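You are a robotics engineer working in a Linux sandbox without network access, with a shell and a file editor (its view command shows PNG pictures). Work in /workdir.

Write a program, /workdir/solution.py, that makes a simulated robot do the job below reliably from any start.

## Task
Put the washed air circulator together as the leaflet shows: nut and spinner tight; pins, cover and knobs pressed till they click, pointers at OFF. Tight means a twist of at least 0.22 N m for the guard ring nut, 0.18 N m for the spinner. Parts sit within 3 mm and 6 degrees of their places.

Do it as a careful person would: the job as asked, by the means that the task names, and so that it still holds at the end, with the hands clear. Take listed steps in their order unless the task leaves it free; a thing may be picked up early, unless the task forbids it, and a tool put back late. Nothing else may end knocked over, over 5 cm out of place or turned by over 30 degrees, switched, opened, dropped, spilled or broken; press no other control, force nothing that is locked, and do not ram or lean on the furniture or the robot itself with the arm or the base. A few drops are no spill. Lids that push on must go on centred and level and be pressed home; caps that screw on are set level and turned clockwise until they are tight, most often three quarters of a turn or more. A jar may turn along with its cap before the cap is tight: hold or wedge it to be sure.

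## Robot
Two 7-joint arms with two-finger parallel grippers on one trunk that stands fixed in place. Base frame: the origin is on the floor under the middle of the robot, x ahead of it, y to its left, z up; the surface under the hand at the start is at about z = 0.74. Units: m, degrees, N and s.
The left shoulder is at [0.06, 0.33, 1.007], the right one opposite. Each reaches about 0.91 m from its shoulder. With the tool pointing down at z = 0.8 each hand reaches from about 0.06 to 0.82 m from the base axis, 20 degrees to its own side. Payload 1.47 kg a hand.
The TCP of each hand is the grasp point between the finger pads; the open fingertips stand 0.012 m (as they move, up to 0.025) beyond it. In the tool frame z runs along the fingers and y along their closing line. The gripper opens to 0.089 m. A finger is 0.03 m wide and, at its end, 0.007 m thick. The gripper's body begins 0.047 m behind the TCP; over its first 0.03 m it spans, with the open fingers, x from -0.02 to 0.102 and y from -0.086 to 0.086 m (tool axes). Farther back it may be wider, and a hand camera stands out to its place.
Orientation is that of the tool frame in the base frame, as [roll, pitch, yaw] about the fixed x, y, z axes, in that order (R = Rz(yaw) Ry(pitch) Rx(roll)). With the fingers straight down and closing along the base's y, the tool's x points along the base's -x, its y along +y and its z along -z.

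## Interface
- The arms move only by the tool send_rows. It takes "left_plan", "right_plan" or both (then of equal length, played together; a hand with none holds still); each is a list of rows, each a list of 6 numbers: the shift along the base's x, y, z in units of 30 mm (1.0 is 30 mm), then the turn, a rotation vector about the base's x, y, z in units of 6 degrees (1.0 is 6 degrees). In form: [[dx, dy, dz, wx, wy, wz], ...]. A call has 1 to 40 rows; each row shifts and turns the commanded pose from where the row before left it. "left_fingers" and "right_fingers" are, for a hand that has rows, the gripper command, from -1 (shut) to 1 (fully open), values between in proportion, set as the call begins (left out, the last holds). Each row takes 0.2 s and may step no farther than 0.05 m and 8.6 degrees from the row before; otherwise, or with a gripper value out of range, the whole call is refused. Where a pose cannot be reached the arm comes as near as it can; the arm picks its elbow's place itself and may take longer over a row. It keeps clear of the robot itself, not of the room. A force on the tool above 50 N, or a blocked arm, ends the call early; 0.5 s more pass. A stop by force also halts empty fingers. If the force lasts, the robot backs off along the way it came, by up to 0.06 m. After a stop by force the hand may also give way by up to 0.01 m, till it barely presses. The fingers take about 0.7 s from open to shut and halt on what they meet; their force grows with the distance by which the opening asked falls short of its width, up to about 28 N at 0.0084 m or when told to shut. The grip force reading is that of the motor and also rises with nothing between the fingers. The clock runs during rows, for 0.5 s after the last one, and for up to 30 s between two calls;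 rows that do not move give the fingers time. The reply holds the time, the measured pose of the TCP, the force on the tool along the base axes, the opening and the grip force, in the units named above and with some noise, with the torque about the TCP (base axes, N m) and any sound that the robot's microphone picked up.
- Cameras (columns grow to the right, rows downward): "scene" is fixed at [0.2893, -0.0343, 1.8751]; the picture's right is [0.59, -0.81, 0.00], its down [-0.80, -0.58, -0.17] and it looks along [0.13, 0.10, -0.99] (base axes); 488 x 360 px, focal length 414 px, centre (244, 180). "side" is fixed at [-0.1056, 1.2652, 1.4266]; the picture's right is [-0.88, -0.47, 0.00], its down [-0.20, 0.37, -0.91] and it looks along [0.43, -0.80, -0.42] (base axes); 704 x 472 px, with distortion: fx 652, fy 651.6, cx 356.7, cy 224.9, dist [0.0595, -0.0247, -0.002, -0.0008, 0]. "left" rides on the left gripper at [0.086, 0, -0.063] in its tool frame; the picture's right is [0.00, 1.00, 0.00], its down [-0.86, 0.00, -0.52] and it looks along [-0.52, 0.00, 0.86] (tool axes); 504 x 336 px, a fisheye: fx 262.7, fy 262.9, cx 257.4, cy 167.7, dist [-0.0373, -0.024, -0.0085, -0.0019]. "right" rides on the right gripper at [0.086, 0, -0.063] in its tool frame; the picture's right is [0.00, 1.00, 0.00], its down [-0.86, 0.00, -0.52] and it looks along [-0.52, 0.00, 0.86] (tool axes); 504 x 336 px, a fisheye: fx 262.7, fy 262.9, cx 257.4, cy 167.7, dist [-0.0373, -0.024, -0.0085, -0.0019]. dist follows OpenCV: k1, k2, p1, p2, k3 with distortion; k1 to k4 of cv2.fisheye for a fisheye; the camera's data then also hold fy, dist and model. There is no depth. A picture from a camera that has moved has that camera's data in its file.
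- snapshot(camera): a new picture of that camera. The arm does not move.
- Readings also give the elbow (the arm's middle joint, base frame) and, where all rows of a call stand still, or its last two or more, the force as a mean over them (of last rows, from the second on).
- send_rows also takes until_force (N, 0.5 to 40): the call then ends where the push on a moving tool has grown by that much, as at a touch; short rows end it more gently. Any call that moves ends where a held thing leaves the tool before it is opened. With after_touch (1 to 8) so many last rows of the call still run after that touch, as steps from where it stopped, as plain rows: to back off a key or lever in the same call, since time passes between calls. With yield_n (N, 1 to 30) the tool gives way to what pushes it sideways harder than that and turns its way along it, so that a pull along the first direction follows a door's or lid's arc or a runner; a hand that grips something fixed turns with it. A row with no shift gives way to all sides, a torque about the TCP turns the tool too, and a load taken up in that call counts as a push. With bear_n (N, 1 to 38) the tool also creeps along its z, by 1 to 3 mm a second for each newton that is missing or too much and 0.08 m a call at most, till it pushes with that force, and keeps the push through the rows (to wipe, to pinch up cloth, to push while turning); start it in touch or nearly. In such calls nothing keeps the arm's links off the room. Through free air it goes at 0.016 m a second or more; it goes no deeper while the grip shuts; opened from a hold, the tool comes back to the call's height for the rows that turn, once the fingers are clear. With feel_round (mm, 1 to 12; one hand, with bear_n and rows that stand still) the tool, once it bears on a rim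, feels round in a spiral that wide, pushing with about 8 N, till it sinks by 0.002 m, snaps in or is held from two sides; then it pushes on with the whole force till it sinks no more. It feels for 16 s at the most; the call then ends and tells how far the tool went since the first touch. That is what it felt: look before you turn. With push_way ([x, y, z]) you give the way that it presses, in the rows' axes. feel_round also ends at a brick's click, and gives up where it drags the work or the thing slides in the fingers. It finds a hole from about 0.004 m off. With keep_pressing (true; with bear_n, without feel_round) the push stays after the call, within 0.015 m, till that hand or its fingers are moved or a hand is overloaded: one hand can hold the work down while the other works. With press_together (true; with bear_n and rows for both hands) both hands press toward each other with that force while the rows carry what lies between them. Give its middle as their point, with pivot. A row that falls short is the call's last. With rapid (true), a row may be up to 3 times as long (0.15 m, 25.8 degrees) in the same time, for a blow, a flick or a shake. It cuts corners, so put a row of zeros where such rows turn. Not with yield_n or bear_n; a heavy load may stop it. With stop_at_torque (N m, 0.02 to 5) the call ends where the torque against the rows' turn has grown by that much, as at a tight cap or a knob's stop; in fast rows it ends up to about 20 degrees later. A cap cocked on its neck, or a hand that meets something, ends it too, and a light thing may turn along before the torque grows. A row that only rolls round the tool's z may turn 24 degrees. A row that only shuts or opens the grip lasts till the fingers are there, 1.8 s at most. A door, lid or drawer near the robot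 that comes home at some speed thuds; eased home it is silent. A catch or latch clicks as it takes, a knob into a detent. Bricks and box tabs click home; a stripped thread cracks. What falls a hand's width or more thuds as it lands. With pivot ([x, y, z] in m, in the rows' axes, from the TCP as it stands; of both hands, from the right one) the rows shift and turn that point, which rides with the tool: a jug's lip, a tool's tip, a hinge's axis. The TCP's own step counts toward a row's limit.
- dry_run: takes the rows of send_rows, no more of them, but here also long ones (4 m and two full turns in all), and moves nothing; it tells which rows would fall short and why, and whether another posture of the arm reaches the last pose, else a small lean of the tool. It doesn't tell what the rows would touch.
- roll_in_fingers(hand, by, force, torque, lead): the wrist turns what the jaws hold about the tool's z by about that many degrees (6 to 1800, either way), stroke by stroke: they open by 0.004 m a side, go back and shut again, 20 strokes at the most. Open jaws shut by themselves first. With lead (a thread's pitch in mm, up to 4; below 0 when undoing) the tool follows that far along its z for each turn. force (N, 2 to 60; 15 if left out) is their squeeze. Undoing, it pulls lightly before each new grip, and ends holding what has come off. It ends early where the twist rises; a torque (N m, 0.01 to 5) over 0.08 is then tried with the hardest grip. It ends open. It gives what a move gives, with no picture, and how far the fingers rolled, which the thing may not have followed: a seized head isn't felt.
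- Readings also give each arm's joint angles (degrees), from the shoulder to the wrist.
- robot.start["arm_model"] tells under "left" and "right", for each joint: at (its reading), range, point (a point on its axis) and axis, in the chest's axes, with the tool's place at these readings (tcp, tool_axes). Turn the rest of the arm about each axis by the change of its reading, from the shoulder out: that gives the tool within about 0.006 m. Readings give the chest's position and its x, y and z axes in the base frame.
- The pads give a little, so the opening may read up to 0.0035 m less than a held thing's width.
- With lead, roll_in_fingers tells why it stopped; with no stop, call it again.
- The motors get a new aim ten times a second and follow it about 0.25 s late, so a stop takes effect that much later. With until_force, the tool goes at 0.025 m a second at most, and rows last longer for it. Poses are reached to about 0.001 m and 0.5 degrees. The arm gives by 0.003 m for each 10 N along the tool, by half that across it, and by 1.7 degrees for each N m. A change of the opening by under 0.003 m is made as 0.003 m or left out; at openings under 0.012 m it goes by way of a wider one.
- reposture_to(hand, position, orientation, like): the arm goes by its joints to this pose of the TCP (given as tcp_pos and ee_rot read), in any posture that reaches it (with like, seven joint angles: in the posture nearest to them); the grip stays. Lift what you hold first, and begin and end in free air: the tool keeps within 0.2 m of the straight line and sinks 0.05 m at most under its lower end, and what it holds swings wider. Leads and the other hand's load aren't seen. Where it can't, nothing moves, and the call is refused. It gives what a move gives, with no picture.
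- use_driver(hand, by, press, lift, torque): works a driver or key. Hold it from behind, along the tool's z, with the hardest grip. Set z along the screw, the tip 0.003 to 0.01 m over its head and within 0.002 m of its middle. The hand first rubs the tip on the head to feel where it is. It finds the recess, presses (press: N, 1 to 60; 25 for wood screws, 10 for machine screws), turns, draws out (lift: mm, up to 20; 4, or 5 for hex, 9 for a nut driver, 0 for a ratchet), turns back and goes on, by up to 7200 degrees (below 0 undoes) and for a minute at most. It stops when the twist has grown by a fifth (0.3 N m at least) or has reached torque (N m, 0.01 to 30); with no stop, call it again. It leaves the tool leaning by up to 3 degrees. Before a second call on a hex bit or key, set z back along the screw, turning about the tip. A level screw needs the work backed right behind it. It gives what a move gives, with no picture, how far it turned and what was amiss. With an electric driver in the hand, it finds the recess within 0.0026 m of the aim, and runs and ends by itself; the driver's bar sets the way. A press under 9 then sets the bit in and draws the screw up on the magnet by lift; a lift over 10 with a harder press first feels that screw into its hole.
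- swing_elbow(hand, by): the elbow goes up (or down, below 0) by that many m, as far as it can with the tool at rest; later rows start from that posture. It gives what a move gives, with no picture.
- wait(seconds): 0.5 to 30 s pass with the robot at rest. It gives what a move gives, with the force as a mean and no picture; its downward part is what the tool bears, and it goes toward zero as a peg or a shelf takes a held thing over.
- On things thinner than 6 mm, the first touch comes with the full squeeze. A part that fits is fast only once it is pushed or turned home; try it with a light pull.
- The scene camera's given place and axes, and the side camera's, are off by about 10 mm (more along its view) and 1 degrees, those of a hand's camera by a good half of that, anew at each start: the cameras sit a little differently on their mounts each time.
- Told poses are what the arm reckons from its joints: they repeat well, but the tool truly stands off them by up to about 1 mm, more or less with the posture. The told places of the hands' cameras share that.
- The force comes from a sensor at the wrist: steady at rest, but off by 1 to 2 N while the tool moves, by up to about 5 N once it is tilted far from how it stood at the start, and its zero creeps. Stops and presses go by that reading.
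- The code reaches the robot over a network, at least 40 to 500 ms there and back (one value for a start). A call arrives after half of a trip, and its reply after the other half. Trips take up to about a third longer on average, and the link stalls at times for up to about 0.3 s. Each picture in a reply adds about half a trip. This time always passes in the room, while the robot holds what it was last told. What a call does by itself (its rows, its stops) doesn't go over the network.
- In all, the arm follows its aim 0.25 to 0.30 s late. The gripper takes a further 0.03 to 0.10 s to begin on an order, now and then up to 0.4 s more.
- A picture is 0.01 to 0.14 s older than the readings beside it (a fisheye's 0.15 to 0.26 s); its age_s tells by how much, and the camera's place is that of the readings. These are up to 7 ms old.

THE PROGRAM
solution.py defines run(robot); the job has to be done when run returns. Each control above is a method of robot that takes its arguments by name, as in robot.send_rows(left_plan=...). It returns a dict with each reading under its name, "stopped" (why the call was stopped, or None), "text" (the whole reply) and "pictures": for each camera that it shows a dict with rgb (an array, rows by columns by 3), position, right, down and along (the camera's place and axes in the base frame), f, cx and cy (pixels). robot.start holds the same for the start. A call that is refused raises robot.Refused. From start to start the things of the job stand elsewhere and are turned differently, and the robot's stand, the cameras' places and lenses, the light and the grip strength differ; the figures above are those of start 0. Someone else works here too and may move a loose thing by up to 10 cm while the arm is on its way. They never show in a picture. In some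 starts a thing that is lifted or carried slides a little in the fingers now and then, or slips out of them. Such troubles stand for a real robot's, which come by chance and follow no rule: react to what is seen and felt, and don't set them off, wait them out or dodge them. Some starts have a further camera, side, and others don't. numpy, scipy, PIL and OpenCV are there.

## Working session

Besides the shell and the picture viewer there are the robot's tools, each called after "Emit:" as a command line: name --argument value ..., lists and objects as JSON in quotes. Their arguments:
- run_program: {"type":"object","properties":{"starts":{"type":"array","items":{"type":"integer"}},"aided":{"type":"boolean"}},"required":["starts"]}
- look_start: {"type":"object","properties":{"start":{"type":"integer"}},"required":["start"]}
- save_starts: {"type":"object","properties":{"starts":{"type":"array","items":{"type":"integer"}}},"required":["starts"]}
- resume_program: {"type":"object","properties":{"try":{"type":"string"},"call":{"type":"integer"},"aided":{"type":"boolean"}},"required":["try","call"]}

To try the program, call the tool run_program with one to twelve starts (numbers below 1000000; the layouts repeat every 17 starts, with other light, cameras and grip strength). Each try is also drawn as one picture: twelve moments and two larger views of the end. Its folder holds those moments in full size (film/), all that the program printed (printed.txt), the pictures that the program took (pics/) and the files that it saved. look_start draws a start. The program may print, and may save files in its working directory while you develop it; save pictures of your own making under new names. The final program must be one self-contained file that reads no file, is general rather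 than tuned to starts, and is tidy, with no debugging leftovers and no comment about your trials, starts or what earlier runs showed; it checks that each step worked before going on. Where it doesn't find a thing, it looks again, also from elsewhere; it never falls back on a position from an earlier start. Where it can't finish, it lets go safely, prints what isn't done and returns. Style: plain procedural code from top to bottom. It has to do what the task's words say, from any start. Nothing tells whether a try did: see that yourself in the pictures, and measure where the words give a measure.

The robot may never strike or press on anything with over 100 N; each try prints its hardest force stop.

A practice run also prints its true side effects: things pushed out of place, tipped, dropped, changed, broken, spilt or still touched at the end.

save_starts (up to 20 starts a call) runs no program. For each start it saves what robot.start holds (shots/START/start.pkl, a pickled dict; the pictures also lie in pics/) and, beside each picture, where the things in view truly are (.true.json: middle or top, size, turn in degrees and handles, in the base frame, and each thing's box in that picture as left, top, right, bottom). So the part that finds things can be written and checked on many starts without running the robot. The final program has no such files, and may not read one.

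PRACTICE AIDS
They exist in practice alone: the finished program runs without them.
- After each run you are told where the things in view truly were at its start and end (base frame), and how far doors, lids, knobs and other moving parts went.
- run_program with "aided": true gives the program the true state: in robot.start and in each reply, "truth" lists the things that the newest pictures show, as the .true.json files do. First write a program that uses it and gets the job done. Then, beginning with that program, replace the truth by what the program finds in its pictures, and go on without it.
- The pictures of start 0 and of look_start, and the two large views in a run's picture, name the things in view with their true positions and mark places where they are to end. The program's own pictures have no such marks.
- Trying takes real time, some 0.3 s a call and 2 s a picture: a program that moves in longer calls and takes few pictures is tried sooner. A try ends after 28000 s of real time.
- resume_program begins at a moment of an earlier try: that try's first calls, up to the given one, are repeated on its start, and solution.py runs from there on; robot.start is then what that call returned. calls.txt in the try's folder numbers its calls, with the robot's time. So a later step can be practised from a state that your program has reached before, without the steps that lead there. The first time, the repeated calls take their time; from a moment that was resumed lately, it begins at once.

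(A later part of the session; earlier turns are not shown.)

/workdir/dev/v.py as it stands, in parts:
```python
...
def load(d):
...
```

```bash
cd /workdir; cat src/h_survey.py src/i_handle.py
```

```text
# ---------------------------------------------------------------- looking the table over

PARTS = ['rear guard', 'front guard', 'impeller', 'cover', 'spinner', 'knob 1', 'knob 2', 'nut', 'pin 1', 'pin 2', 'pin 3']
SIDE = {'left': 1, 'right': -1}


def on_body(x=0.0, y=0.0, z=0.0):
    return where['body'] @ upright(x, y, z)


def on_bench(x=0.0, y=0.0, z=0.0):
    return link['bench'] @ upright(x, y, z)


def half(frame):
    """The hand on whose half of the table a frame lies."""
    return HANDS[int(apply(inverse(link['bench']), frame[:3, 3])[1] < 0)]


def best_spot(shape, views, around, reach):
    """The frame at which a large thing fits best in any of the views, and the share of its edges that agree."""
    fits = [fit(shape, frame, [view], FLAT, (14, 9, 6, 4, 3, 2)) + (score,)
            for view in views for frame, score in spots(view, shape, around, reach, 0.005)[:5]]
    return max(fits, key=lambda found: found[1] + found[2], default=(None, 0))[:2]


def find_body():
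    """Finds the body from where the hands stand, or else from a few other places."""
    around = upright(0.6, 0.05, TABLE)
    views = [view_of(hand, link['robot'].start['pictures'][hand]) for hand in HANDS]
    for x, y in ((0.5, 0.15), (0.6, 0.3), (0.4, 0.0), (None, None)):
        frame, share = best_spot('body', views, around, 0.32)
        if share > 0.42:
            where['body'] = link['bench'] = frame
            return
        if x:
            reposture('left', tool_frame([x, y, 1.08, 0, 20]))
            views = [snap('left')]
    raise Setback('the body is not to be seen')


def calibrate(hand):
    """Looks at the body from all round, to learn where it stands and how the hand's camera is mounted."""
    call_on(hand)
    point = on_body(-0.03, 0, 0.06)[:3, 3]
    way = np.sign(reading(hand, 'joint angles')[6]) * SIDE[hand] or 1
    views = [look(hand, point, 0.23, way * turn, lean) for turn, lean in ((125, -5), (65, 25), (0, 45), (0, 10), (-65, 25), (-125, -5))]
    frame = best_spot('body', views[3:4], where['body'], 0.12)[0]
    frame, share = fit('body', where['body'] if frame is None else frame, views, FLAT, (20, 14, 9, 6, 4, 3, 2, 2), calibrate=True)
    if share < 0.5:
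        mount[hand] = np.zeros(6)
        raise Setback(f'the {hand} camera does not agree with the shape of the body')
    where['body'] = frame
    if length((frame - link['bench'])[:3, 3]) < 0.03:
        link['bench'] = frame


def lying(frame):
    """The frame of a pin whose head lies at the origin of an upright frame, with its stem along -x."""
    return frame @ nudge([0, 0, 0.007, 0, np.pi / 2, 0]) @ upright(z=-0.02)


def stands(frame):
    return frame[2, 2] > 0.8


def hidden(view, shape, frame):
    """Whether a part at this frame would be inside or behind a known thing, the leaflet or the wall."""
    middle = apply(frame, BULK[shape][0][1] * 0.75 * UP)
    way = eye(view)[:3, 3] - middle
    line = middle + np.arange(0, 0.3, 0.006)[:, None] * way / length(way)
    skip = [name for name in where if kind(name) in ('tray', 'socket')]
    return clearance(np.vstack([line, np.r_[middle[:2], TRAY_FLOOR + 0.002]]), skip).min() < 0.001


def refit(name, frame, views, windows=(6, 4, 3, 2)):
    """Fits a thing that rests on the table or a tray."""
    if 'guard' in name:
        return max((fit(name, frame @ upright(yaw=yaw), views, FLAT, windows) for yaw in (0, 4, -4, 8, -8, 12, -12)), key=lambda found: found[1])
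    if stands(frame):
        return fit(name, frame, views, SLIDE, windows)
    free = len(views) > 1
    return fit(name, frame, views, (0.003 * free, 0.01, 0.01, 0.3, 0.1 * free, 0), windows)


def read_pointer(frame, view):
    """A knob's frame from its white pointer, and the share of the pointer's edges that agree."""
    return fit('pointer', turned(view, 'knob', frame), [view], (0.004, 0.004, 0, 0, 0, 0.3), (5, 3, 2, 2))


def sightings(shape, views, around):
    """Where loose things of a shape show in the views, the surest first."""
    found = []
    for view in views:
        spotted = [frame for frame, score in spots(view, shape, around, 0.24) if score > 0.45 and apply(inverse(link['bench']), frame[:3, 3])[0] > -0.22]
        for frame in [frame for frame in spotted[:40] if not hidden(view, shape, frame)][:6]:
            ray = frame[:3, 3] - eye(view)[:3, 3]
            frame = turned(view, shape, upright(*(ray * (floor(frame[:3, 3]) - frame[2, 3]) / ray[2])) @ frame)
            found.append(refit(shape, lying(frame) if shape == 'pin' else frame, [view]) + (view,))
        if shape == 'pin':
            found += [refit(shape, raised(frame, 0.003), [view], (2, 2)) + (view,) for name, frame in where.items() if kind(name) == 'socket']
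    return sorted((sighting for sighting in found if sighting[1] > 0.45), key=lambda sighting: -sighting[1])


def survey(hand, variant=0):
    """Looks over the hand's half of the table and notes where the loose parts lie."""
    call_on(hand)
    side, turn = SIDE[hand], (0, 35, -35)[variant % 3]
    points = [on_bench(-0.07, side * y, 0.01)[:3, 3] for y in ((0.30,) if hand == 'left' and not variant else (0.17, 0.36))]
    views = [look(hand, point, 0.30, turn, 25) for point in points]
    around, tray = on_bench(-0.02, side * 0.25), f'tray {HANDS.index(hand)}'
    frame, share = best_spot('tray', views, around, 0.12)
    if share > 0.4:
        where[tray] = fit('tray', frame, views, FLAT, (3, 2))[0]
        for number, at in enumerate(SOCKETS if hand == 'right' else []):
            where[f'socket {number}'] = where[tray] @ upright(*at, 0.004)
    for name in set(PARTS) - fixed:
        if name in where and half(where[name]) == hand:
            del where[name]
    for shape in dict.fromkeys(map(kind, PARTS)):
        names = [name for name in PARTS if kind(name) == shape and name not in where]
        for frame, _, view in sightings(shape, views, raised(around, 0.004)) if names else []:
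            if names and not hidden(view, shape, frame):
                where[names.pop(0)] = frame


def find(name):
    """Surveys the table until the part shows, unless it sits on the body."""
    if name in fixed:
        return
    hand = half(where[name]) if name in where else 'right'
    for variant in range(6):
        survey(hand, variant // 2)
        if name in where:
            return
        hand = other(hand)
    raise Setback(f'the {kind(name)} is not to be seen')


def two_views(hand, height):
    """Pictures of the assembly from two sides."""
    call_on(hand)
    point = on_body(-0.01, 0, height)[:3, 3]
    way = np.sign(reading(hand, 'joint angles')[6]) * -SIDE[hand] or 1
    return [look(hand, point, 0.22, way * turn, 45) for turn in (45, -45)]


def locate(hand):
    """Learns anew where the assembly stands, as this arm and its camera reckon it."""
    name = next(name for name in ('front guard', 'rear guard', 'body') if name in fixed)
    views, old = two_views(hand, 0.06 if name == 'body' else 0.13), where[name]
    places = [old] + [frame for frame, _ in spots(views[0], name, old, 0.11, 0.005)[:2]]
    fits = (fit(name.replace('rear guard', 'rim'), place @ upright(yaw=yaw), views, (0.02, 0.02, 0.002, 0, 0, 0.2), (12, 8, 5, 3, 2))
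            for place in places for yaw in (0, -6, 6, -12, 12, -18, -24))
    frame = next((frame for frame, share in fits if share > 0.55), None)
    if frame is None:
        raise Setback(f'the {name} is not where it was')
    change = raised(frame, (old - frame)[2, 3]) @ inverse(old)
    for part in fixed:
        where[part] = change @ where[part]


# ---------------------------------------------------------------- choosing how to take a part

# A part's width in the jaws, their gap on the way down, and how high over its foot their tips end.
GRIPS = {'knob': (0.0268, 0.040, 0.005), 'nut': (0.049, 0.062, 0.002), 'spinner': (0.029, 0.042, 0.004),
         'impeller': (0.038, 0.050, 0.0165), 'cover': (0.042, 0.055, 0.0085), 'pin': (0.014, 0.022, 0.017),
         'rear guard': (0.0075, 0.022, 0.032), 'front guard': (0.0412, 0.056, 0.044)}


def tips_at(point, side, lean, width, offset):
    """The tool frame with the lowest edge of the fingertips at the point's height, and their `offset` along x over it."""
    frame = tool_frame([0, 0, 0, side, lean])
    tips = apply(frame, [(x, 0, fingertip(width)) for x in (offset, -0.015, 0.015)])
    return upright(*(point - np.r_[tips[0, :2], tips[1:, 2].min()])) @ frame


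def upright_grips(shape):
    """Tool frames, in a standing part's frame, that take it from above."""
    width, _, low = GRIPS[shape]
    if shape == 'rear guard':
        return np.array([tips_at(0.086 * toward(at) + low * UP, at + turn, 0, width, 0)
                         for at in (135, 120, 150, 105, 225, 240, 210, 255) for turn in (-90, 90)])
    ways = [(low, lean, max(-lean / 2000, -0.012)) for lean in (0, 8, 16, 24, 32, 40)]
    if shape == 'pin':
        ways = [(low - 0.001, lean, -0.012) for lean in (0, 8, 16, 24, 32, 40)] + [(low - lean / 2200, lean, 0.011) for lean in (0, 8, 16)]
    return np.array([tips_at(height * UP, side, lean, width, offset) for side in range(0, 360, 15) for height, lean, offset in ways])


def crowding(frames, width, gap, skip, step=0.005):
    """How closely the hand comes to things as it shuts in each tool frame; from 1 on it is too close."""
    points = np.vstack([hand_points(gap, step), finger_points(width, step)])
    return np.maximum(0.005 - clearance(apply(frames, points), skip, True).min(-1), 0) / 0.005


def burden(*costs):
    return sum(np.where(cost > 1, 5 * cost, cost ** 2) for cost in costs)


def choose(name, grips, seats, hands=HANDS):
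    """The cost, hand, grip and seat that are easiest both where the part lies and where it goes."""
    best, (width, gap, _) = (40, None, None, None), GRIPS[kind(name)]
    crowded = crowding(where[name] @ grips, width, gap, [name])
    leans = abs(tool_pose(where[name] @ grips)[:, 4])
    for hand in hands:
        costs = burden(strain(hand, where[name] @ grips), crowded) + leans / 60
        for number in np.argsort(costs, kind='stable'):
            if costs[number] >= best[0]:
                break
            ends = costs[number] + burden(strain(hand, seats @ grips[number]))
            hopeful = np.argsort(ends, kind='stable')[:8]
            if ends[hopeful[0]] < best[0]:
                totals = ends[hopeful] + burden(crowding(seats[hopeful] @ grips[number], width, gap, [name]))
                if totals.min() < best[0]:
                    best = totals.min(), hand, grips[number], seats[hopeful[totals.argmin()]]
    return best


def all_round(seat):
    return np.array([seat @ upright(yaw=yaw) for yaw in range(0, 360, 15)])


# ---------------------------------------------------------------- working by touch

STIFFNESS = 2500


def settle(hand, frame):
    """Brings the tool to a frame in free air and takes the force there as its zero."""
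    aim[hand], link['idle'] = tool(hand), reading(hand, 'wrist_force')
    if glide(hand, frame, step=0.01, turn=4, rest=2, until_force=6) or length(push(hand)) > 4:
        raise Setback(f'the {hand} hand met something')
    link['idle'] = reading(hand, 'wrist_force')


def push(hand):
    return reading(hand, 'wrist_force') - link['idle']


def bear_down(hand, goal, limit=3.5, step=0.002):
    """Steps the tool down to a frame, giving way sideways, until it bears with the limit or something clicks.

    Returns how far above the frame it is.
    """
    clicks = link['clicks']
    for _ in range(60):
        off, force = (tool(hand) - goal)[:3, 3], push(hand)
        if off[2] < 0.0004 or force[2] > limit or link['clicks'] > clicks:
            break
        touching = length(force) > 1.5
        sideways = force[:2] / STIFFNESS if touching else -0.6 * off[:2]
        down = min(step, (limit + 2.5 - force[2]) / STIFFNESS if touching else off[2])
        if follow(hand, [upright(*sideways, -down) @ aim[hand]] * 2):
            raise Setback(f'the {hand} hand was stopped: {link["reply"]["stopped"]}')
    return (tool(hand) - goal)[2, 3]


def lift(hand, height):
    if glide(hand, raised(aim[hand], height), step=0.006):
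        raise Setback(f'the {hand} hand was stopped as it rose: {link["reply"]["stopped"]}')


def load(hand):
    """The frame of the part in the hand."""
    return tool(hand) @ held[hand][1]


def holds(hand):
    return hand in held and reading(hand, 'opening') > 0.35 * GRIPS[kind(held[hand][0])][0]


def regard(hand, resting=False):
    """Looks how the part sits in the fingers: where it rests it can only have been shifted, later it can slide down."""
    name, frame, view = held[hand][0], load(hand), snap(hand)
    about = frame @ upright(yaw=heading((inverse(frame) @ tool(hand))[:3, 1]) - 90)
    about[:3, 3] = apply(tool(hand), 0.02 * UP)
    play = (0.004, 0.002, 0, 0, 0, 0) if resting else (0, 0.0015, 0.01, 0, 0, 0)
    if resting and not stands(frame):
        play = (0, 0.002, 0.004, 0.2, 0, 0)
    if 'guard' in name:
        play = (0.004, 0.002, 0.004, 0.03, 0.03, 0.05)
    shape = kind(name).replace('knob', 'pointer')
    if shape == 'pointer' and resting:
        frame, share = read_pointer(frame, view)
    else:
        frame, share = max((fit(shape, raised(frame, -slide), [view], play, (7, 4, 3, 2), about) for slide in (0, 0.004, 0.008)[:1 if resting else 3]),
                           key=lambda found: found[1])
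    if not holds(hand):
        raise Setback(f'the {kind(name)} has left the fingers')
    sight = (frame - eye(view))[:3, 3]
    slid = (load(hand) - frame)[2, 3] * length(sight[:2]) / length(sight) > 0.0005
    if share > 0.25 and (resting or slid or 'guard' in name):
        held[hand] = name, inverse(tool(hand)) @ frame


def grasp(hand, name, frame, width, slack=0.003, step=0.004):
    """Lets the open fingers down round a part, to a tool frame, and shuts them."""
    settle(hand, raised(frame, 0.022))
    if bear_down(hand, frame, 3, step) > slack:
        raise Setback(f'the fingers met something beside the {kind(name)}')
    if not min(width, GRIPS[kind(name)][0]) - 0.0035 < fingers(hand, 0) < width + 0.003:
        raise Setback(f'the fingers did not close on the {kind(name)}')
    held[hand] = name, inverse(tool(hand)) @ where[name]


def hover(hand, name, grip, gap):
    """Brings the open hand over a part and looks whether that is still there."""
    call_on(hand)
    fingers(hand, gap)
    travel(hand, raised(where[name] @ grip, 0.045))
    view = snap(hand)
    frame, share = refit(name, where[name], [view], (10, 6, 4, 3, 2))
    if kind(name) == 'knob':
        frame, share = read_pointer(frame if share > 0.45 else where[name], view)
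    if share < 0.35 or length((frame - where[name])[:3, 3]) > 0.008:
        raise Setback(f'the {kind(name)} is not where it was')
    where[name] = frame


def pick(hand, name, grip):
    width, gap, _ = GRIPS[kind(name)]
    hover(hand, name, grip, gap)
    grasp(hand, name, where[name] @ grip, width)
    regard(hand, resting=True)
    lift(hand, 0.03)


def caught(hand):
    """Whether the held part, eased off what it rests on, is stopped both ways sideways, as in a hole."""
    middle, forces = raised(tool(hand), 0.001), []
    for way in (-1, 1, 0):
        follow(hand, [middle @ upright(y=0.0018 * way)] * 3)
        forces.append(push(hand) @ middle[:3, 1])
    return forces[0] - forces[1] > 3.5


# Where to try next when a part does not find its hole.
PROBES = [radius * toward(angle) for radius, count in ((0, 1), (0.0012, 6), (0.0024, 12))
          for angle in np.arange(count) * 360 / count + radius * 25000]


def insert(hand, seat, depth, slack=0.002):
    """Lets the held part down onto a seat that it enters by `depth`, trying round about if it catches."""
    name = held[hand][0]
    travel(hand, raised(seat, depth + 0.012) @ inverse(held[hand][1]))
    regard(hand)
    settle(hand, raised(seat, depth + 0.004) @ inverse(held[hand][1]))
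    for number, probe in enumerate(PROBES):
        goal = upright(*probe[:2], -0.002) @ seat @ inverse(held[hand][1])
        if number:
            clear = tool(hand)[2, 3] + 0.001
            if follow(hand, [raised(aim[hand], clear - aim[hand][2, 3])] * 2) or glide(hand, raised(goal, clear - goal[2, 3]), rest=1):
                break
        bear_down(hand, goal, step=0.003 if number else 0.002)
        if 'guard' in name if number else (load(hand) - seat)[2, 3] > slack:
            regard(hand)
        proud = (load(hand) - seat)[2, 3]
        if proud <= slack:
            return
        if number in (0, 6, 18) and proud < 0.009 and 'guard' not in name and caught(hand):
            bear_down(hand, raised(tool(hand), -0.003))
            held[hand] = name, inverse(tool(hand)) @ raised(load(hand), (seat - load(hand))[2, 3])
            return
    raise Setback(f'the {kind(name)} did not go into its place')


def let_go(hand, place=None):
    """Takes the load off the part, notes its place, opens the fingers a little and draws them up."""
    name = held[hand][0]
    follow(hand, [upright(*(tool(hand) - aim[hand])[:3, 3]) @ aim[hand]] * 2)
    where[name] = load(hand) if place is None else place
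    del held[hand]
    fingers(hand, reading(hand, 'opening') + 0.008)
    lift(hand, 0.03)


def press(name):
    """Presses straight down on a part with the shut fingertips until it clicks."""
    point = apply(where[name], BULK[kind(name)][0][1] * UP)
    ways = [(0, 0), (0, 0.011), (0, -0.011)] + [(lean, -0.0145) for lean in (8, 16, 24, 32, 40)]
    options = np.array([tips_at(point, side, lean, 0, offset) for lean, offset in ways for side in range(0, 360, 15)])
    crowded = burden(crowding(options, 0, 0, [name])) + abs(tool_pose(options)[:, 4]) / 40
    costs = np.array([burden(strain(hand, options)) + crowded for hand in HANDS])
    hand, frame = HANDS[costs.min(1).argmin()], options[costs.min(0).argmin()]
    call_on(hand)
    fingers(hand, 0)
    travel(hand, raised(frame, 0.02))
    settle(hand, raised(frame, 0.008))
    start, clicks = aim[hand], link['clicks']
    bear_down(hand, raised(frame, -0.01), 44, 0.003)
    glide(hand, raised(start, 0.015), step=0.008)
    if link['clicks'] == clicks:
        raise Setback(f'the {kind(name)} did not click')
    fast.add(name)


def screwed(frame, point, pitch, first, last, step):
    """Tool frames that follow a thread clockwise about an upright axis through the point, from one angle to another."""
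    angles = np.linspace(first, last, int(abs(last - first) / step) + 2)
    return [upright(*point, -angle) @ upright(*-point) @ raised(frame, -pitch * angle / 360) for angle in angles]


def wrench(hand, point, pitch, torque, idle):
    """Turns on in small steps and tells whether the twist has come to lie well over the torque."""
    twists = []
    while len(twists) < 20 and (len(twists) < 3 or max(twists[-2:]) > 0.08):
        follow(hand, screwed(aim[hand], point, pitch, 0, 1.2, 2)[1:] * 2)
        twists.append(reading(hand, 'torque')[2] - idle)
        if twists[-1] > 1.85 * torque or sum(twist > 1.3 * torque for twist in twists) > 3:
            return True
    return False


def tighten(name, pitch, low, torque):
    """Turns a part down its six turns of thread, stroke by stroke and the last one slowly, until it is tight."""
    hand, (width, gap, _) = 'left', GRIPS[name]
    locate(hand)
    point = on_body(z=low)[:3, 3]
    for lean, swing in ((0, 264), (5, 140), (8, 120), (12, 100), (16, 90), (22, 80)):
        start = tips_at(point, bearing(hand, point) + swing / 2, lean, width, -0.0005 * lean)
        if strain(hand, np.array(screwed(start, point, pitch, 0, swing, 10))).max() < 0.95:
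            break
    step = 8 if lean else 12
    fingers(hand, gap)
    travel(hand, raised(start, 0.03))
    settle(hand, raised(start, 0.02))
    if bear_down(hand, start, 4, 0.004) > 0.002:
        raise Setback(f'the fingers met something beside the {name}')
    while turns[name] < 3600:
        idle = reading(hand, 'torque')[2]
        if abs(fingers(hand, 0) - width) > 0.003:
            if not turns[name]:
                forget(name)
            raise Setback(f'the fingers did not close on the {name}')
        quick = np.clip(2040 - turns[name], 0, swing)
        stroke = screwed(start, point, pitch, 0, quick, step)[1:] + screwed(start, point, pitch, quick, swing, 2.5)[1:]
        tight = follow(hand, stroke, stop_at_torque=0.12) and wrench(hand, point, pitch, torque, idle)
        fingers(hand, gap)
        done = (tool_pose(start)[3] - tool_pose(tool(hand))[3] + 20) % 360 - 20
        turns[name] += done
        if tight and turns[name] < 1500:
            raise Setback(f'the {name} binds before it is down')
        if tight:
            fast.add(name)
            return lift(hand, 0.03)
        follow(hand, screwed(start, point, pitch, done, 0, step) + [start])
    del turns[name]
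    raise Setback(f'the {name} does not get tight')
```

```bash
cd /workdir; cat src/j_pins.py src/k_job.py; cat dev/tail.py dev/mk.sh dev/t31.py dev/res.py
```

```text
# ---------------------------------------------------------------- the pins

PINS = [name for name in PARTS if kind(name) == 'pin']
HEAD = 0.020 * UP
DICE = np.random.default_rng(0)


def sockets():
    return [frame for name, frame in where.items() if kind(name) == 'socket']


def pin_hand(name):
    return 'left' if where[name][1, 3] > 0.15 else 'right'


def study_pins(name):
    """Looks closely at a pin, and at the sockets and other pins that lie near it."""
    hand = pin_hand(name)
    call_on(hand)
    point = apply(where[name], HEAD)
    views = [look(hand, point, 0.17, turn, lean) for turn, lean in ((40, 48), (-40, 48), (0, 22))]
    for socket in [thing for thing in where if kind(thing) == 'socket' and length(where[thing][:3, 3] - point) < 0.1]:
        frame, share = fit('socket', where[socket], views, SLIDE, (5, 3, 2))
        if share > 0.5:
            where[socket] = frame
    for near in [pin for pin in set(PINS) - fixed if pin in where and length(apply(where[pin], HEAD) - point) < 0.07]:
        head = apply(where[near], HEAD)
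        guesses = [lying(upright(*head[:2], floor(head), yaw)) for yaw in range(0, 360, 30)]
        guesses += [raised(frame, 0.003) for frame in sockets() if length((frame[:3, 3] - head)[:2]) < 0.02]
        frame, share = max((refit('pin', guess, views, (8, 5, 3, 2)) for guess in guesses), key=lambda found: found[1])
        if share > 0.4:
            where[near] = frame
        elif near == name:
            del where[name]
            raise Setback('the pin is not where it was')


def level(frame):
    """The frame of a lying pin without its tilt and roll."""
    head = apply(frame, HEAD)
    return lying(upright(*head[:2], head[2] - 0.007, heading(frame[:3, 2])))


def slanted_grips():
    """Tool frames, in a lying pin's frame, that take its head from so far behind that it can be turned upright."""
    grips = [tips_at(np.array([0.002, 0, 0.0015]), 180, lean, 0.014, -0.015) for lean in (57, 62, 52)]
    return inverse(lying(np.eye(4))) @ np.array(grips)


def any_grip(hand, name):
    """The tool frame, width and depth that get round a lying pin best, whichever way it then sits in the fingers."""
    ring = toward(np.arange(0, 360, 30.0))
    skin = apply(where[name], np.vstack([(0.007 if z > 0.012 else 0.00275) * ring + z * UP for z in np.arange(0.00025, 0.027, 0.00325)]))
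    head, way = apply(where[name], HEAD), heading(where[name][:3, 2])
    options = []
    for _ in range(1200):
        turn = DICE.choice([DICE.uniform(0, 360), 90 * DICE.integers(4)])
        lean, deep = DICE.choice([0, DICE.uniform(0, 45)]), DICE.choice([0.0055, 0.003, -0.0015], p=[0.5, 0.3, 0.2])
        frame = tips_at(head - deep * UP, way + turn, lean, 0.02, DICE.uniform(-0.018, 0.014 - lean / 2000))
        points, middle, tip = apply(inverse(frame), skin), apply(inverse(frame), head + max(0.002 - deep, 0) * UP), fingertip(0.02)
        cover = min(0.015 - abs(middle[0]), tip - middle[2])
        if cover > 0.0012:
            across = points[(abs(points[:, 0]) < 0.0165) & (points[:, 2] < tip + 0.003), 1]
            width = max(np.ptp(across), 0.014)
            frame = frame @ upright(y=(across.max() + across.min()) / 2, z=tip - fingertip(width))
            weakness = 0.4 * abs(np.sin(np.radians(2 * turn))) + 0.1 * abs(np.sin(np.radians(turn))) + 0.3 * (deep < 0) - 60 * min(cover, 0.005)
            options.append((weakness + lean / 200 + burden(crowding(frame, width, width + 0.004, [name], 0.003)), frame, width, deep))
    frames = np.array([option[1] for option in options])
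    return options[np.argmin(0.5 * burden(strain(hand, frames)) + [option[0] for option in options])][1:]


def lay_out(name):
    """Takes a lying pin from wherever it is and lays it in the open, with its stem pointing away from the right arm."""
    hand = pin_hand(name)
    frame, width, deep = any_grip(hand, name)
    grip, slanted = inverse(level(where[name])) @ frame, slanted_grips()[0]
    points = [apply(where['tray 1'], (x, y, 0.004)) for x in (-0.03, 0.02, 0.07) for y in (-0.07, 0, 0.07)]
    turns_off = np.array([0, 15, -15, 30, -30, 60, -60, 90, -90, 135, -135, 180])
    spots = np.array([lying(upright(*point, bearing('right', point) + 180 + turn)) for point in points for turn in turns_off])
    costs = 3 * burden(strain(hand, spots @ grip), crowding(spots @ grip, width, width + 0.02, [name]))
    costs += np.minimum(burden(strain('right', spots @ slanted), crowding(spots @ slanted, 0.014, 0.04, [name])), 8)
    spot = spots[np.argmin(costs + np.tile(abs(turns_off), len(points)) / 30)]
    call_on(hand)
    fingers(hand, width + 0.004)
    travel(hand, raised(frame, 0.04))
    grasp(hand, name, frame, width, deep + 0.0028, 0.002)
    lift(hand, 0.03)
    travel(hand, raised(spot @ grip, 0.025))
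    settle(hand, raised(spot @ grip, 0.012))
    bear_down(hand, raised(spot @ grip, -0.004), 2)
    let_go(hand, spot)


def stand_up(name):
    """Stands a lying pin in a free socket."""
    taken = [frame[:3, 3] for pin, frame in where.items() if pin in PINS and stands(frame)]
    free = [frame for frame in sockets() if all(length(frame[:3, 3] - point) > 0.015 for point in taken)]
    seats = np.vstack([all_round(raised(frame, 0.010)) for frame in free])
    for _ in range(3):
        measured, where[name] = where[name], level(where[name])
        cost, hand, grip, seat = choose(name, slanted_grips(), seats, ['right'])
        if cost < 3.2 and abs(measured[2, 2]) < 0.08:
            pick(hand, name, grip)
            insert(hand, seat, 0.006, 0.0025)
            return let_go(hand, raised(seat, -0.007))
        where[name] = measured
        lay_out(name)
        study_pins(name)
    raise Setback('the pin does not come to lie in the open')


def next_pin(name):
    """Gives the name to the handiest loose pin: one that stands, else the one with most room round it."""
    find(name)
    ring = 0.02 * toward(np.arange(0, 360, 30.0))
    best = max((pin for pin in PINS if pin in where and pin not in fixed),
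               key=lambda pin: stands(where[pin]) + np.minimum(clearance(apply(where[pin], HEAD) + ring, [pin]), 0.01).mean())
    where[best], where[name] = where[name], where[best]


# ---------------------------------------------------------------- the steps of the leaflet

def install(name, seats, depth, slack=0.002, force=0):
    """Takes a part from where it was last seen to one of its seats, given in the body's frame, and pushes it on with a force."""
    _, hand, grip, seat = choose(name, upright_grips(kind(name)), where['body'] @ seats)
    if not hand:
        raise Setback(f'there is no way to take the {kind(name)}')
    seat = inverse(where['body']) @ seat
    locate(hand)
    pick(hand, name, grip)
    seat, clicks = where['body'] @ seat, link['clicks']
    insert(hand, seat, depth, slack)
    if force:
        bear_down(hand, raised(tool(hand), -0.012), force)
        seat = raised(seat, (load(hand) - seat)[2, 3])
    if link['clicks'] > clicks:
        fast.add(name)
    fixed.add(name)
    let_go(hand, seat)


def fit_knob(name):
    seat = upright(*STEMS[int(name[-1]) - 1], 0.028)[None]
    if name not in fixed:
        find(name)
        install(name, seat, 0.010)
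    for _ in range(3):
        if name in fast:
            return
        view = look(link['hand'], apply(where[name], 0.017 * UP), 0.16, 0, 40)
        frame, share = read_pointer(where[name], view)
        if max(share, fit('knob', where[name], [view])[1]) < 0.35:
            forget(name)
            raise Setback('the knob is not on its stem')
        if share < 0.5 or abs(heading((inverse(where['body']) @ frame)[:3, 0])) < 4:
            return press(name)
        where[name] = frame
        install(name, seat, 0.010)
    raise Setback('the knob does not point at OFF')


def fit_rear_guard(name):
    if name not in fixed:
        find(name)
        install(name, upright(z=0.100)[None], 0.018)
    frame, share = fit(name, where[name], two_views(link['hand'], 0.12), FLAT)
    if share < 0.4:
        raise Setback('the rear guard is not seen on its place')
    where[name] = frame


def fit_nut(name):
    if name not in turns:
        find(name)
        install(name, all_round(upright(z=0.110)), 0.008)
        turns[name] = 0
    tighten(name, 0.0013, 0.109, 0.22)
    where[name] = on_body(z=0.103)


def fit_impeller(name):
    if name not in fixed:
        find(name)
        install(name, all_round(upright(z=0.124)), 0.037)


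def fit_spinner(name):
    if name not in turns:
        find(name)
        install(name, all_round(upright(z=0.157)), 0.004, 0.0015)
        turns[name] = 0
    tighten(name, 0.0012, 0.155, 0.18)
    where[name] = on_body(z=0.150)


def fit_front_guard(name):
    seat = inverse(where['body']) @ raised(where['rear guard'], 0.036)
    lugs = [(x, y, 0) for x, y in LUGS]
    if name not in fixed:
        find(name)
        install(name, seat[None], 0.005)
    for allowed in (0.0022, 0.0026, 0.003):
        frame, share = fit(name, where[name], two_views(link['hand'], 0.14), FLAT)
        if share < 0.4:
            raise Setback('the front guard is not seen on its place')
        where[name] = frame
        if length(apply(frame, lugs) - apply(where['body'] @ seat, lugs)).max() < allowed:
            return
        install(name, seat[None], 0.005)
    raise Setback('the lugs of the guards do not meet')


def fit_pin(name):
    if name not in fixed:
        next_pin(name)
        study_pins(name)
        if not stands(where[name]):
            stand_up(name)
            study_pins(name)
        if not stands(where[name]):
            raise Setback('the pin does not stand in its socket')
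        seat = inverse(where['body']) @ where['front guard'] @ upright(*LUGS[PINS.index(name)], 0.006)
        install(name, all_round(seat), 0.003, 0.0015, 20)
    if name not in fast:
        press(name)


def fit_cover(name):
    if name not in fixed:
        find(name)
        install(name, all_round(inverse(where['body']) @ raised(where['front guard'], 0.048)), 0.006, 0.004)
    if name not in fast:
        press(name)


# ---------------------------------------------------------------- the job

def put_back(hand):
    """Returns the held part to where it was taken."""
    back = where[held[hand][0]] @ inverse(held[hand][1])
    lift(hand, 0.02)
    travel(hand, raised(back, 0.03))
    settle(hand, raised(back, 0.015))
    bear_down(hand, raised(back, -0.004))
    let_go(hand)


def recover():
    """Frees the hand at work after a setback."""
    hand = link['hand']
    aim[hand] = tool(hand)
    if holds(hand):
        return put_back(hand)
    if hand in held:
        forget(held.pop(hand)[0])
    if room(hand, aim[hand]) < 0.02:
        fingers(hand, min(reading(hand, 'opening') + 0.006, WIDE))
        lift(hand, 0.03)


def set_down():
    """Lowers a part that is still held onto whatever lies below it, and lets go."""
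    hand = link['hand']
    if holds(hand):
        glide(hand, raised(aim[hand], TABLE - load(hand)[2, 3]), step=0.005, until_force=4)
        let_go(hand)


def persist(step, *arguments, tries=7):
    """Does a step, and after a setback frees the hand and does it again. Tells whether it worked."""
    for attempt in range(tries):
        try:
            if attempt:
                recover()
            step(*arguments)
            return True
        except (Setback, link['robot'].Refused) as trouble:
            print(f'Setback: {trouble}')
    return False


def run(robot):
    link.update(robot=robot, hand='left')
    note(robot.start)
    fixed.add('body')
    for hand in HANDS:
        aim[hand], mount[hand] = tool(hand), np.zeros(6)
    ready = persist(find_body, tries=2) and all(persist(calibrate, hand) and persist(survey, hand) for hand in HANDS)
    steps = {'knob 1': fit_knob, 'knob 2': fit_knob, 'rear guard': fit_rear_guard, 'nut': fit_nut, 'impeller': fit_impeller,
             'spinner': fit_spinner, 'front guard': fit_front_guard, **dict.fromkeys(PINS, fit_pin), 'cover': fit_cover}
    for name in list(steps):
        if not (ready and persist(steps[name], name)):
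            break
        del steps[name]
    if steps and ready:
        persist(recover, tries=2)
        persist(set_down, tries=1)
    for hand in HANDS if ready else ():
        persist(park, hand, tries=2)
    print('Not done: ' + ', '.join(steps) if steps else 'The air circulator is put together.')


# ======================= development log (not part of the program)
import pickle, functools, time, traceback
DEV = dict(log=open('log.txt', 'w'), snaps=[], depth=0, truth=[], calls=0)
np.set_printoptions(precision=1, suppress=True, linewidth=200)
DEV_NAMES={'fan body':'body','rear guard':'rear guard','fan impeller':'impeller','front guard':'front guard','guard ring nut':'nut','spinner':'spinner','centre cover':'cover','locking pin':'pin','control knob':'knob','guard tray':'tray','blade tray':'tray'}
def dlog(*a):
    print('%6.1f'%link['reply'].get('time_s',0) if 'reply' in link else '', '#%d'%DEV['calls'], ' '*DEV['depth'], *a, file=DEV['log']); DEV['log'].flush()
def dtruth(k,F):
    out=[]; k={'pointer':'knob','rim':'rear guard'}.get(k,k)
    for t in DEV['truth']:
        if DEV_NAMES.get(t['name'])!=k: continue
        c=np.array(t['centre'],float); h={'body':.161,'rear guard':.041,'front guard':.054,'knob':.0165,'nut':.014,'spinner':.018,'cover':.018,'impeller':.026,'pin':.027,'tray':.02}[k]
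        off={'body':0.025,'rear guard':-0.0043,'front guard':0.009,'impeller':-0.0033}.get(k,0)
        mine=apply(F,[-off,0,h/2]); out.append((length(mine-c),'err %s true %s yaw %s/%.0f tilt %s/%.0f'%((mine-c)*1000,t['centre'],t['yaw'],heading(F[:3,2]) if F[2,2]<0.7 else heading(F[:3,0])-90,t['tilt'],np.degrees(np.arccos(np.clip(F[2,2],-1,1))))))
    return min(out)[1] if out else ''
def dpose(F):
    p=tool_pose(F); return '(%.4f %.4f %.4f s%.0f l%.0f)'%tuple(p)
class DevRobot:
    def __init__(s,r): s.r=r; s.start=r.start; s.Refused=r.Refused
    def __getattr__(s,n):
        def f(**kw):
            DEV['calls']+=1
            r=getattr(s.r,n)(**kw)
            if n=='snapshot':
                p=dict(r['pictures'][kw['camera']]); DEV['truth']=r.get('truth') or []
                p.update(read={k:v for k,v in link['reply'].items() if k not in('pictures','text','truth')},truth=r.get('truth'),hand=kw['camera'],mount={h:m.copy() for h,m in mount.items()},where=dict(where),held=dict(held),call=DEV['calls'],fixed=set(fixed),bench=link.get('bench'),fast=set(fast),turns=dict(turns))
                p['rgb']=cv2.imencode('.jpg',p['rgb'],[cv2.IMWRITE_JPEG_QUALITY,97,cv2.IMWRITE_JPEG_SAMPLING_FACTOR,cv2.IMWRITE_JPEG_SAMPLING_FACTOR_444])[1]
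                with open('snaps.pks','ab') as g: pickle.dump(p,g)
                return r
            h=kw.get('hand') or ('left' if 'left_plan' in kw else 'right'); old=link['reply']; link['reply']=r
            ex={k:v for k,v in r.items() if k not in('stopped','text','time_s','chest position','chest axes','truth','pictures','stops so far') and not k.startswith(('left','right','stopped in'))}
            opts={k:v for k,v in kw.items() if not k.endswith('_plan') and k not in('hand','position','orientation','like')}
            dlog('.',n[:4],h[0],len(kw.get(h+'_plan',[])),opts or '',dpose(tool(h)),'F',r.get(h+'_mean force',r[h+'_wrist_force']),'Tz',r[h+'_torque'][2],'o',r[h+'_opening'],'q3 %.0f q7 %.0f'%tuple(r[h+'_joint angles'][i] for i in(2,6)),'ey %.3f'%r[h+'_elbow'][1],(r['stopped'] or '')[:150],ex or '')
            link['reply']=old
            return r
        return f
def dwrap(n,after=None):
    f=globals().get(n)
    if f is None: return
    @functools.wraps(f)
    def g(*a,**k):
        quiet=n in('fit','refit','choose')
        if not quiet: dlog('>',n,*[x for x in a if isinstance(x,(str,int,float))])
        DEV['depth']+=1
        try: r=f(*a,**k)
        except Exception as e: dlog('!',n,repr(e)); raise
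        finally: DEV['depth']-=1
        if after: after(r,*a,**k)
        return r
    globals()[n]=g
def dfit(r,name,frame,views,*a,**k):
    if not DEV.get('mute'): dlog('fit',name,'moved',(r[0]-frame)[:3,3]*1000,'share %.2f'%r[1],dtruth(kind(name),r[0]))
def dmute(n):
    f=globals()[n]
    def g(*a,**k):
        DEV['mute']=True
        try: return f(*a,**k)
        finally: DEV['mute']=False
    globals()[n]=g
dmute('sightings'); dmute('best_spot'); dmute('study_pins')
dwrap('study_pins',lambda r,n: [dlog('  ',p,dtruth('pin',where[p])) for p in PINS if p in where and p not in fixed])
dwrap('any_grip',lambda r,*a: dlog('  grip',dpose(r[0]),r[1:],'crowd',crowding(r[0],r[1],r[1]+0.004,[a[1]],0.003),'strain',strain(a[0],r[0])))
dwrap('fit',dfit)
dwrap('choose',lambda r,*a,**k: dlog('choose',a[0],'cost %.2f'%r[0],*([r[1],dpose(where[a[0]]@r[2]),dpose(r[3]@r[2])] if r[1] else [])))
dwrap('survey',lambda r,*a,**k: dlog('  seen',*['%s(%.0f,%.0f)'%(n,*(1000*apply(inverse(where['body']),where[n][:3,3])[:2])) for n in PARTS if n in where and n not in fixed]))
dwrap('calibrate',lambda r,h: dlog('  mount',mount[h]*1000))
dwrap('regard',lambda r,h,**k: dlog('  in hand',held[h][1][:3,3]*1000,dtruth(kind(held[h][0]),load(h))))
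for n in [n for n in list(globals()) if n.startswith('fit_')]+'pick insert caught let_go press tighten install find recover put_back stand_up lay_out locate grasp examine'.split(): dwrap(n)
dev_run=run
def run(robot):
    try: dev_run(DevRobot(robot))
    except Exception as e:
        dlog(traceback.format_exc()); print(repr(e))
cd /workdir; cat src/[a-z]_*.py dev/tail.py $@ > solution.py; python -c "import ast;ast.parse(open('solution.py').read())"
from v import *
P=loadp('23:0'); v=use(P[637]); st=s.link['robot'].start; M=st['arm_model']['right']; print(M)
def reckon(hand,joints):
    m=st['arm_model'][hand]; F=s.upright(*st['chest position'])
    for at,point,axis,angle in zip(m['at'],m['point'],m['axis'],joints):
        F=F@s.upright(*point)@s.nudge(np.r_[0,0,0,np.radians(angle-at)*np.array(axis)])@s.upright(*-np.array(point))
    T=s.upright(*m['tcp']); T[:3,:3]=np.array(m['tool_axes']).T
    return F@T
def ey(j,sg):
    q1,q2,q3=np.radians(j[:3]); return -0.33+np.sin(q1)*(0.293*np.sin(q2)+0.0525*np.cos(q3)*np.cos(q2))+sg*np.cos(q1)*0.0525*np.sin(q3)
E=[]
for S in (0,1,10):
  Q=loadp('23:%d'%S); st=s.link['robot'].start
  for c,p in Q.items():
    s.note(p['read']); h=p['hand']; j=s.reading(h,'joint angles'); d=reckon(h,j)-s.tool(h)
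    E.append((s.length(d[:3,3]),abs(d[:3,:3]).max(),*( [ey(j,g)-s.reading(h,'elbow')[1] for g in(1,-1)] if h=='right' else (0,0))))
print(abs(np.array(E)).max(0)*1000)
P=loadp('23:0'); v=use(P[637]); st=s.link['robot'].start
goals=[]
s.travel=lambda h,g: goals.append(g); s.snap=lambda h:None; s.fingers=lambda *a:None
s.look('right',s.apply(s.where['pin 1'],s.HEAD),0.17,-40,48)
j0=s.reading('right','joint angles'); print(s.tool_pose(goals[0]))
for h in (0,0.02,0.05):
  j1=s.posture('right',s.raised(goals[0],h))[1]; print(j0,j1)
  for t in (0.1,0.15,0.2,0.25,0.3,0.5): j=j0+t*(j1-j0); print('  ',t,'%.4f %.4f %.4f %.0f %.0f'%tuple(s.tool_pose(reckon('right',j))),'%.0f %.3f'%(j[6],ey(j,1)))
# python res.py RUN:START SNAPCALL body.py  -> solution.py that restores the state of that snapshot and runs body's go()
import sys,pickle,base64,subprocess
from v import *
P=loadp(sys.argv[1]); p=P[int(sys.argv[2])]; st=s.link['robot'].start
def plain(x):
    if isinstance(x,np.ndarray): return 'np.array(%r)'%x.tolist()
    if isinstance(x,dict): return '{'+', '.join('%r: %s'%(k,plain(v)) for k,v in x.items())+'}'
    if isinstance(x,(tuple,list)): return '('+''.join(plain(v)+', ' for v in x)+')'
    if isinstance(x,(np.floating,np.integer)): return repr(x.item())
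    return repr(x)
state={k:p.get(k) for k in('mount','where','held','fixed','fast','turns','bench','extra')}
state['start']={k:st[k] for k in('chest position','arm_model')}
txt='\nSTATE = '+plain(state)+'\n'+open(sys.argv[3]).read()+'''
def run(robot):
    r=DevRobot(robot); now=robot.start; r.start=dict(now,**STATE['start']); link['robot']=r; note(now); link['bench']=STATE['bench']
    for k in('mount','where','held','fixed','fast','turns'): globals()[k].update(STATE[k])
    for k,v in (STATE['extra'] or {}).items(): globals()[k].update(v)
    for h in HANDS: aim[h]=tool(h)
    try: go()
    except Exception as e:
        dlog(traceback.format_exc()); print(repr(e))
'''
open('/tmp/extra.py','w').write(txt); subprocess.run(['sh','/workdir/dev/mk.sh','/tmp/extra.py'])
```

```bash
cd /workdir; cat dev/v.py dev/ed.py dev/t28.py dev/t9.py dev/e1.py; ls runs | tail -20; ls shots | head -30; python -c "
import pickle
s=pickle.load(open('shots/0/start.pkl','rb')); print(s['arm_model'])"
```

```text
import sys,pickle,glob,types,time,json,os
import numpy as np,cv2
src=''.join(open(f).read() for f in sorted(glob.glob('/workdir/src/[a-z]_*.py')))
s=types.ModuleType('s'); exec(compile(src,'/tmp/all.py','exec'),s.__dict__); open('/tmp/all.py','w').write(src)
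np.set_printoptions(precision=2,suppress=True,linewidth=200)
def load(d):
    P=pickle.load(open(d+'/snaps.pkl','rb')); S=int(d.rstrip('/').split('start')[-1])
    st=pickle.load(open(f'/workdir/shots/{S%17}/start.pkl','rb')); s.link['robot']=types.SimpleNamespace(start=st)
    V={}
    for n,p in P.items():
        h=p.get('hand','right'); s.note(p['read']); V[n]=s.view_of(h,p); V[n]['raw']=p['rgb']
    for h in s.HANDS: s.mount[h]=np.zeros(6)
    s.where.clear()
    return V
def overlay(v,name,frame,size=420,window=2,pad=8):
    pts,pix,ac,n=s.match(v,name,frame,window)
    tc=s.inverse(s.eye(v))@frame
    allp=s.edges(s.kind(name),s.inverse(tc)[:3,3])[0]; allp=allp[s.in_sight(v,s.apply(frame,allp))]
    if len(allp)<2: return np.zeros((size,size,3),np.uint8)
    U=s.project(v,s.apply(tc,allp)); u=s.project(v,s.apply(tc,pts))
    lo,hi=U.min(0)-pad,U.max(0)+pad; k=min(size/(hi-lo).max(),9); lo=(lo+hi)/2-size/k/2
    im=cv2.warpAffine(v['rgb'],np.array([[k,0,-lo[0]*k],[0,k,-lo[1]*k]]),(size,size),flags=cv2.INTER_CUBIC)
    im=np.clip(im*min(2.0,235/max(np.percentile(im,99),1)),0,255).astype(np.uint8)
    for a in U: cv2.circle(im,tuple(np.round((a-lo)*k).astype(int)),1,(255,0,255),-1)
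    for a,b in zip(u,pix): cv2.circle(im,tuple(np.round((a-lo)*k).astype(int)),1,(255,0,0) if np.linalg.norm(a-b)>0.8 else (0,255,0),-1)
    return np.ascontiguousarray(im[::-1,::-1])
def label(im,t): cv2.putText(im,str(t),(4,im.shape[0]-6),0,0.5,(255,255,0),1); return im
def sheet(ims,f='/tmp/a.png',w=4):
    ims=list(ims)
    while len(ims)%w: ims.append(np.zeros_like(ims[0]))
    cv2.imwrite(f,np.vstack([np.hstack(ims[i:i+w]) for i in range(0,len(ims),w)])[...,::-1])
def xyw(F): return np.r_[F[:3,3]*1000,s.heading(F[:3,0])]
from scipy.spatial.transform import Rotation
NAMES={'fan body':'body','rear guard':'rear guard','fan impeller':'impeller','front guard':'front guard','guard ring nut':'nut','spinner':'spinner','centre cover':'cover','locking pin':'pin','control knob':'knob','guard tray':'tray','blade tray':'tray'}
def truth_frames(T):
    out=[]
    for t in T:
        k=NAMES.get(t['name'])
        if not k: continue
        c=np.array(t['centre'],float); yaw=t['yaw']+90; z=t['foot_top_z'][0]
        off={'body':0.025,'rear guard':-0.0043,'front guard':0.009}.get(k,0)
        F=s.upright(c[0],c[1],z,yaw)@s.upright(off)
        if k=='pin' and t['tilt']>45:
            F=s.upright(*c,t['yaw'])@s.nudge(np.r_[0,0,0,0,np.radians(t['tilt']),0])@s.upright(z=-0.0135)
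        out.append((k,F,t))
    return out
def calibrate(V,hands='LR'):
    for H in hands:
        vs=[V[f'{H}cal{i}'] for i in range(6)]
        B=[F for k,F,t in truth_frames(vs[2]['truth']) if k=='body'][0]
        F,q=s.fit('body',B,vs,s.FLAT,(20,14,9,6,4,3,2,2),calibrate=True); s.where['body']=F
def loadp(d):
    if not os.path.exists(d): d=glob.glob('/workdir/runs/%03d_start%s'%(int(d.split(':')[0]),d.split(':')[1]))[0]
    S=int(d.rstrip('/').split('start')[-1]); s.link['robot']=types.SimpleNamespace(start=pickle.load(open(f'/workdir/shots/{S%17}/start.pkl','rb')))
    P={}
    with open(d+'/snaps.pks','rb') as f:
        while True:
            try: p=pickle.load(f)
            except EOFError: break
            P[p['call']]=p
    return P
def use(p):
    p=dict(p,rgb=cv2.imdecode(p['rgb'],1)); s.note(p['read']); v=s.view_of(p['hand'],p); v['raw']=p['rgb']
    for k in ('mount','where','held','fixed'): getattr(s,k).clear(); getattr(s,k).update(p[k])
    s.link['bench']=p.get('bench',p['where'].get('body'))
    return v
def nearest_truth(v,k,F):
    G=[g for kk,g,_ in truth_frames(v['truth'] or []) if kk==k]
    return min(G,key=lambda g:s.length((g-F)[:3,3])) if G else None
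def sub(f,a,b,n=1):
    t=open('/workdir/src/'+f).read(); assert t.count(a)>=1,(f,a); open('/workdir/src/'+f,'w').write(t.replace(a,b) if n==0 else t.replace(a,b,n))
# any_grip / lay_out planning on all layouts (truth poses)
from t9 import *
for S in map(int,sys.argv[1:]):
    setup(S); print('layout',S); B=s.where['body']
    for n,z in (('rear guard',.1),('nut',.103),('impeller',.124),('spinner',.15),('front guard',.136)): s.where[n]=B@s.upright(z=z); s.fixed.add(n)
    for i in (1,2): s.where[f'knob {i}']=B@s.upright(*s.STEMS[i-1],0.026)
    for n in s.PINS:
        if s.stands(s.where[n]): print('  ',n,'stands'); continue
        t=time.time(); h=s.pin_hand(n)
        fr,w,d=s.any_grip(h,n)
        m=s.where[n]; s.where[n]=s.level(m); seats=np.vstack([s.all_round(s.raised(f,0.010)) for f in s.sockets()])
        c=s.choose(n,s.slanted_grips(),seats,['right'])[0]; s.where[n]=m
        print('  ',n,h,'direct %.1f'%c,'tilt %.2f'%m[2,2],pp(fr),'w %.4f d %.4f'%(w,d),'crowd %.2f'%s.crowding(fr,w,w+0.004,[n],0.003),'strain %.2f'%s.strain(h,fr),'%.1fs'%(time.time()-t))
from v import *
from lay import L
def setup(S):
    s.link['robot']=types.SimpleNamespace(start=pickle.load(open(f'/workdir/shots/{S}/start.pkl','rb'))); s.note(s.link['robot'].start); s.where.clear(); s.fixed.clear()
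    T=[t for ts in L[S].values() for t in ts]; cnt={}
    for k,F,t in truth_frames(T):
        if k=='tray': n='tray %d'%(t['name']=='guard tray')
        elif k in('knob','pin'): cnt[k]=cnt.get(k,0)+1; n=f'{k} {cnt[k]}'
        else: n=k
        s.where[n]=F
    s.link['bench']=s.where['body']
    for i,a in enumerate(s.SOCKETS): s.where[f'socket {i}']=s.where['tray 1']@s.upright(*a,0.004)
def pp(F): return '(%.3f %.3f %.3f s%.0f l%.0f)'%tuple(s.tool_pose(F))
if __name__=='__main__':
  for S in map(int,sys.argv[1:]):
    setup(S); print('layout',S)
    for n,seats in (('knob 1',s.upright(*s.STEMS[0],0.028)[None]),('knob 2',s.upright(*s.STEMS[1],0.028)[None]),('rear guard',s.upright(z=0.1)[None]),('nut',s.all_round(s.upright(z=.11))),('impeller',s.all_round(s.upright(z=.124))),('spinner',s.all_round(s.upright(z=.157))),('front guard',s.upright(z=.136)[None]),('cover',s.all_round(s.upright(z=.184)))):
        t=time.time(); k=s.kind(n); r=s.choose(n,s.upright_grips(k),s.where['body']@seats,s.GRIPS[k][1])
        if len(r)<2: print('  ',n,'NONE'); continue
        c,h,g,seat=r; A,B=s.where[n]@g,seat@g
        print('  ',n.ljust(12),'%.2f'%c,h.ljust(5),pp(A),pp(B),'strain %.2f %.2f'%(s.strain(h,A),s.strain(h,B)),'crowd',s.crowding(np.array([A,B]),s.GRIPS[k][1],[n]),'%.1fs'%(time.time()-t)); s.where[n]=seat
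def tr():
    snap('right')
    for t in DEV['truth']:
        if 'guard' in t['name'] and 'tray' not in t['name'] and 'nut' not in t['name'] or 'pin' in t['name'] and t['centre'][2]>0.8: dlog(t['name'],t['centre'],t['yaw'],t['tilt'])
def go():
    h='right'; link['idle']=np.array([-0.07,0.87,0.29])
    for lim in (7,11,15,19,24):
        bear_down(h,raised(tool(h),-0.012),lim); tr()
        if link['clicks']: break
    let_go(h); tr()
    press('pin 1',apply(where['pin 1'],0.025*UP)); tr()
020_start7
021_start1
022_start0
022_start12
022_start14
022_start15
022_start2
022_start3
022_start4
022_start5
022_start6
022_start7
022_start8
022_start9
023_start0
023_start1
023_start10
023_start15
023_start7
023_start9
0
1
10
11
12
13
14
15
16
2
3
4
5
6
7
8
9
{'left': {'at': [27.92, -5.8, 1.76, 108.58, 0.16, 77.21, -150.37], 'range': [[-175.0, 175.0], [-116.0, 118.0], [-175.0, 175.0], [-3.0, 181.0], [-175.0, 175.0], [-95.0, 178.0], [-175.0, 175.0]], 'point': [[0.06, 0.33, 0.0], [0.06, 0.33, 0.0], [0.0338, 0.3439, 0.2915], [0.0792, 0.318, 0.2968], [0.3843, 0.1442, 0.2966], [0.3843, 0.1442, 0.2966], [0.4504, 0.1066, 0.1996]], 'axis': [[0.0, 0.0, -1.0], [0.4682, 0.8836, 0.0], [0.0893, -0.0473, -0.9949], [0.495, 0.8689, 0.0031], [-0.8477, 0.4821, 0.2212], [0.4944, 0.8692, 0.0003], [-0.0003, -0.0002, 1.0]], 'slides': [False, False, False, False, False, False, False], 'tcp': [0.4505, 0.1067, 0.0498], 'tool_axes': [[-1.0, -0.0001, -0.0003], [-0.0001, 1.0, 0.0002], [0.0003, 0.0002, -1.0]]}, 'right': {'at': [19.98, -23.54, -2.71, 127.53, -1.1, 75.99, -162.24], 'range': [[-175.0, 175.0], [-116.0, 118.0], [-175.0, 175.0], [-3.0, 181.0], [-175.0, 175.0], [-95.0, 178.0], [-175.0, 175.0]], 'point': [[0.06, -0.33, 0.0], [0.06, -0.33, 0.0], [-0.05, -0.37, 0.2686], [-0.0039, -0.3559, 0.2896], [0.3309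, -0.2503, 0.2818], [0.3309, -0.2503, 0.2818], [0.4032, -0.2271, 0.1848]], 'axis': [[0.0, 0.0, 1.0], [-0.3416, 0.9398, 0.0], [-0.3753, -0.1364, 0.9168], [-0.3004, 0.9536, 0.0189], [0.924, 0.2959, -0.2422], [-0.3049, 0.9524, 0.0003], [-0.0003, 0.0003, -1.0]], 'slides': [False, False, False, False, False, False, False], 'tcp': [0.4032, -0.227, 0.035], 'tool_axes': [[-1.0, 0.0001, 0.0003], [0.0001, 1.0, 0.0003], [-0.0003, 0.0003, -1.0]]}}
```

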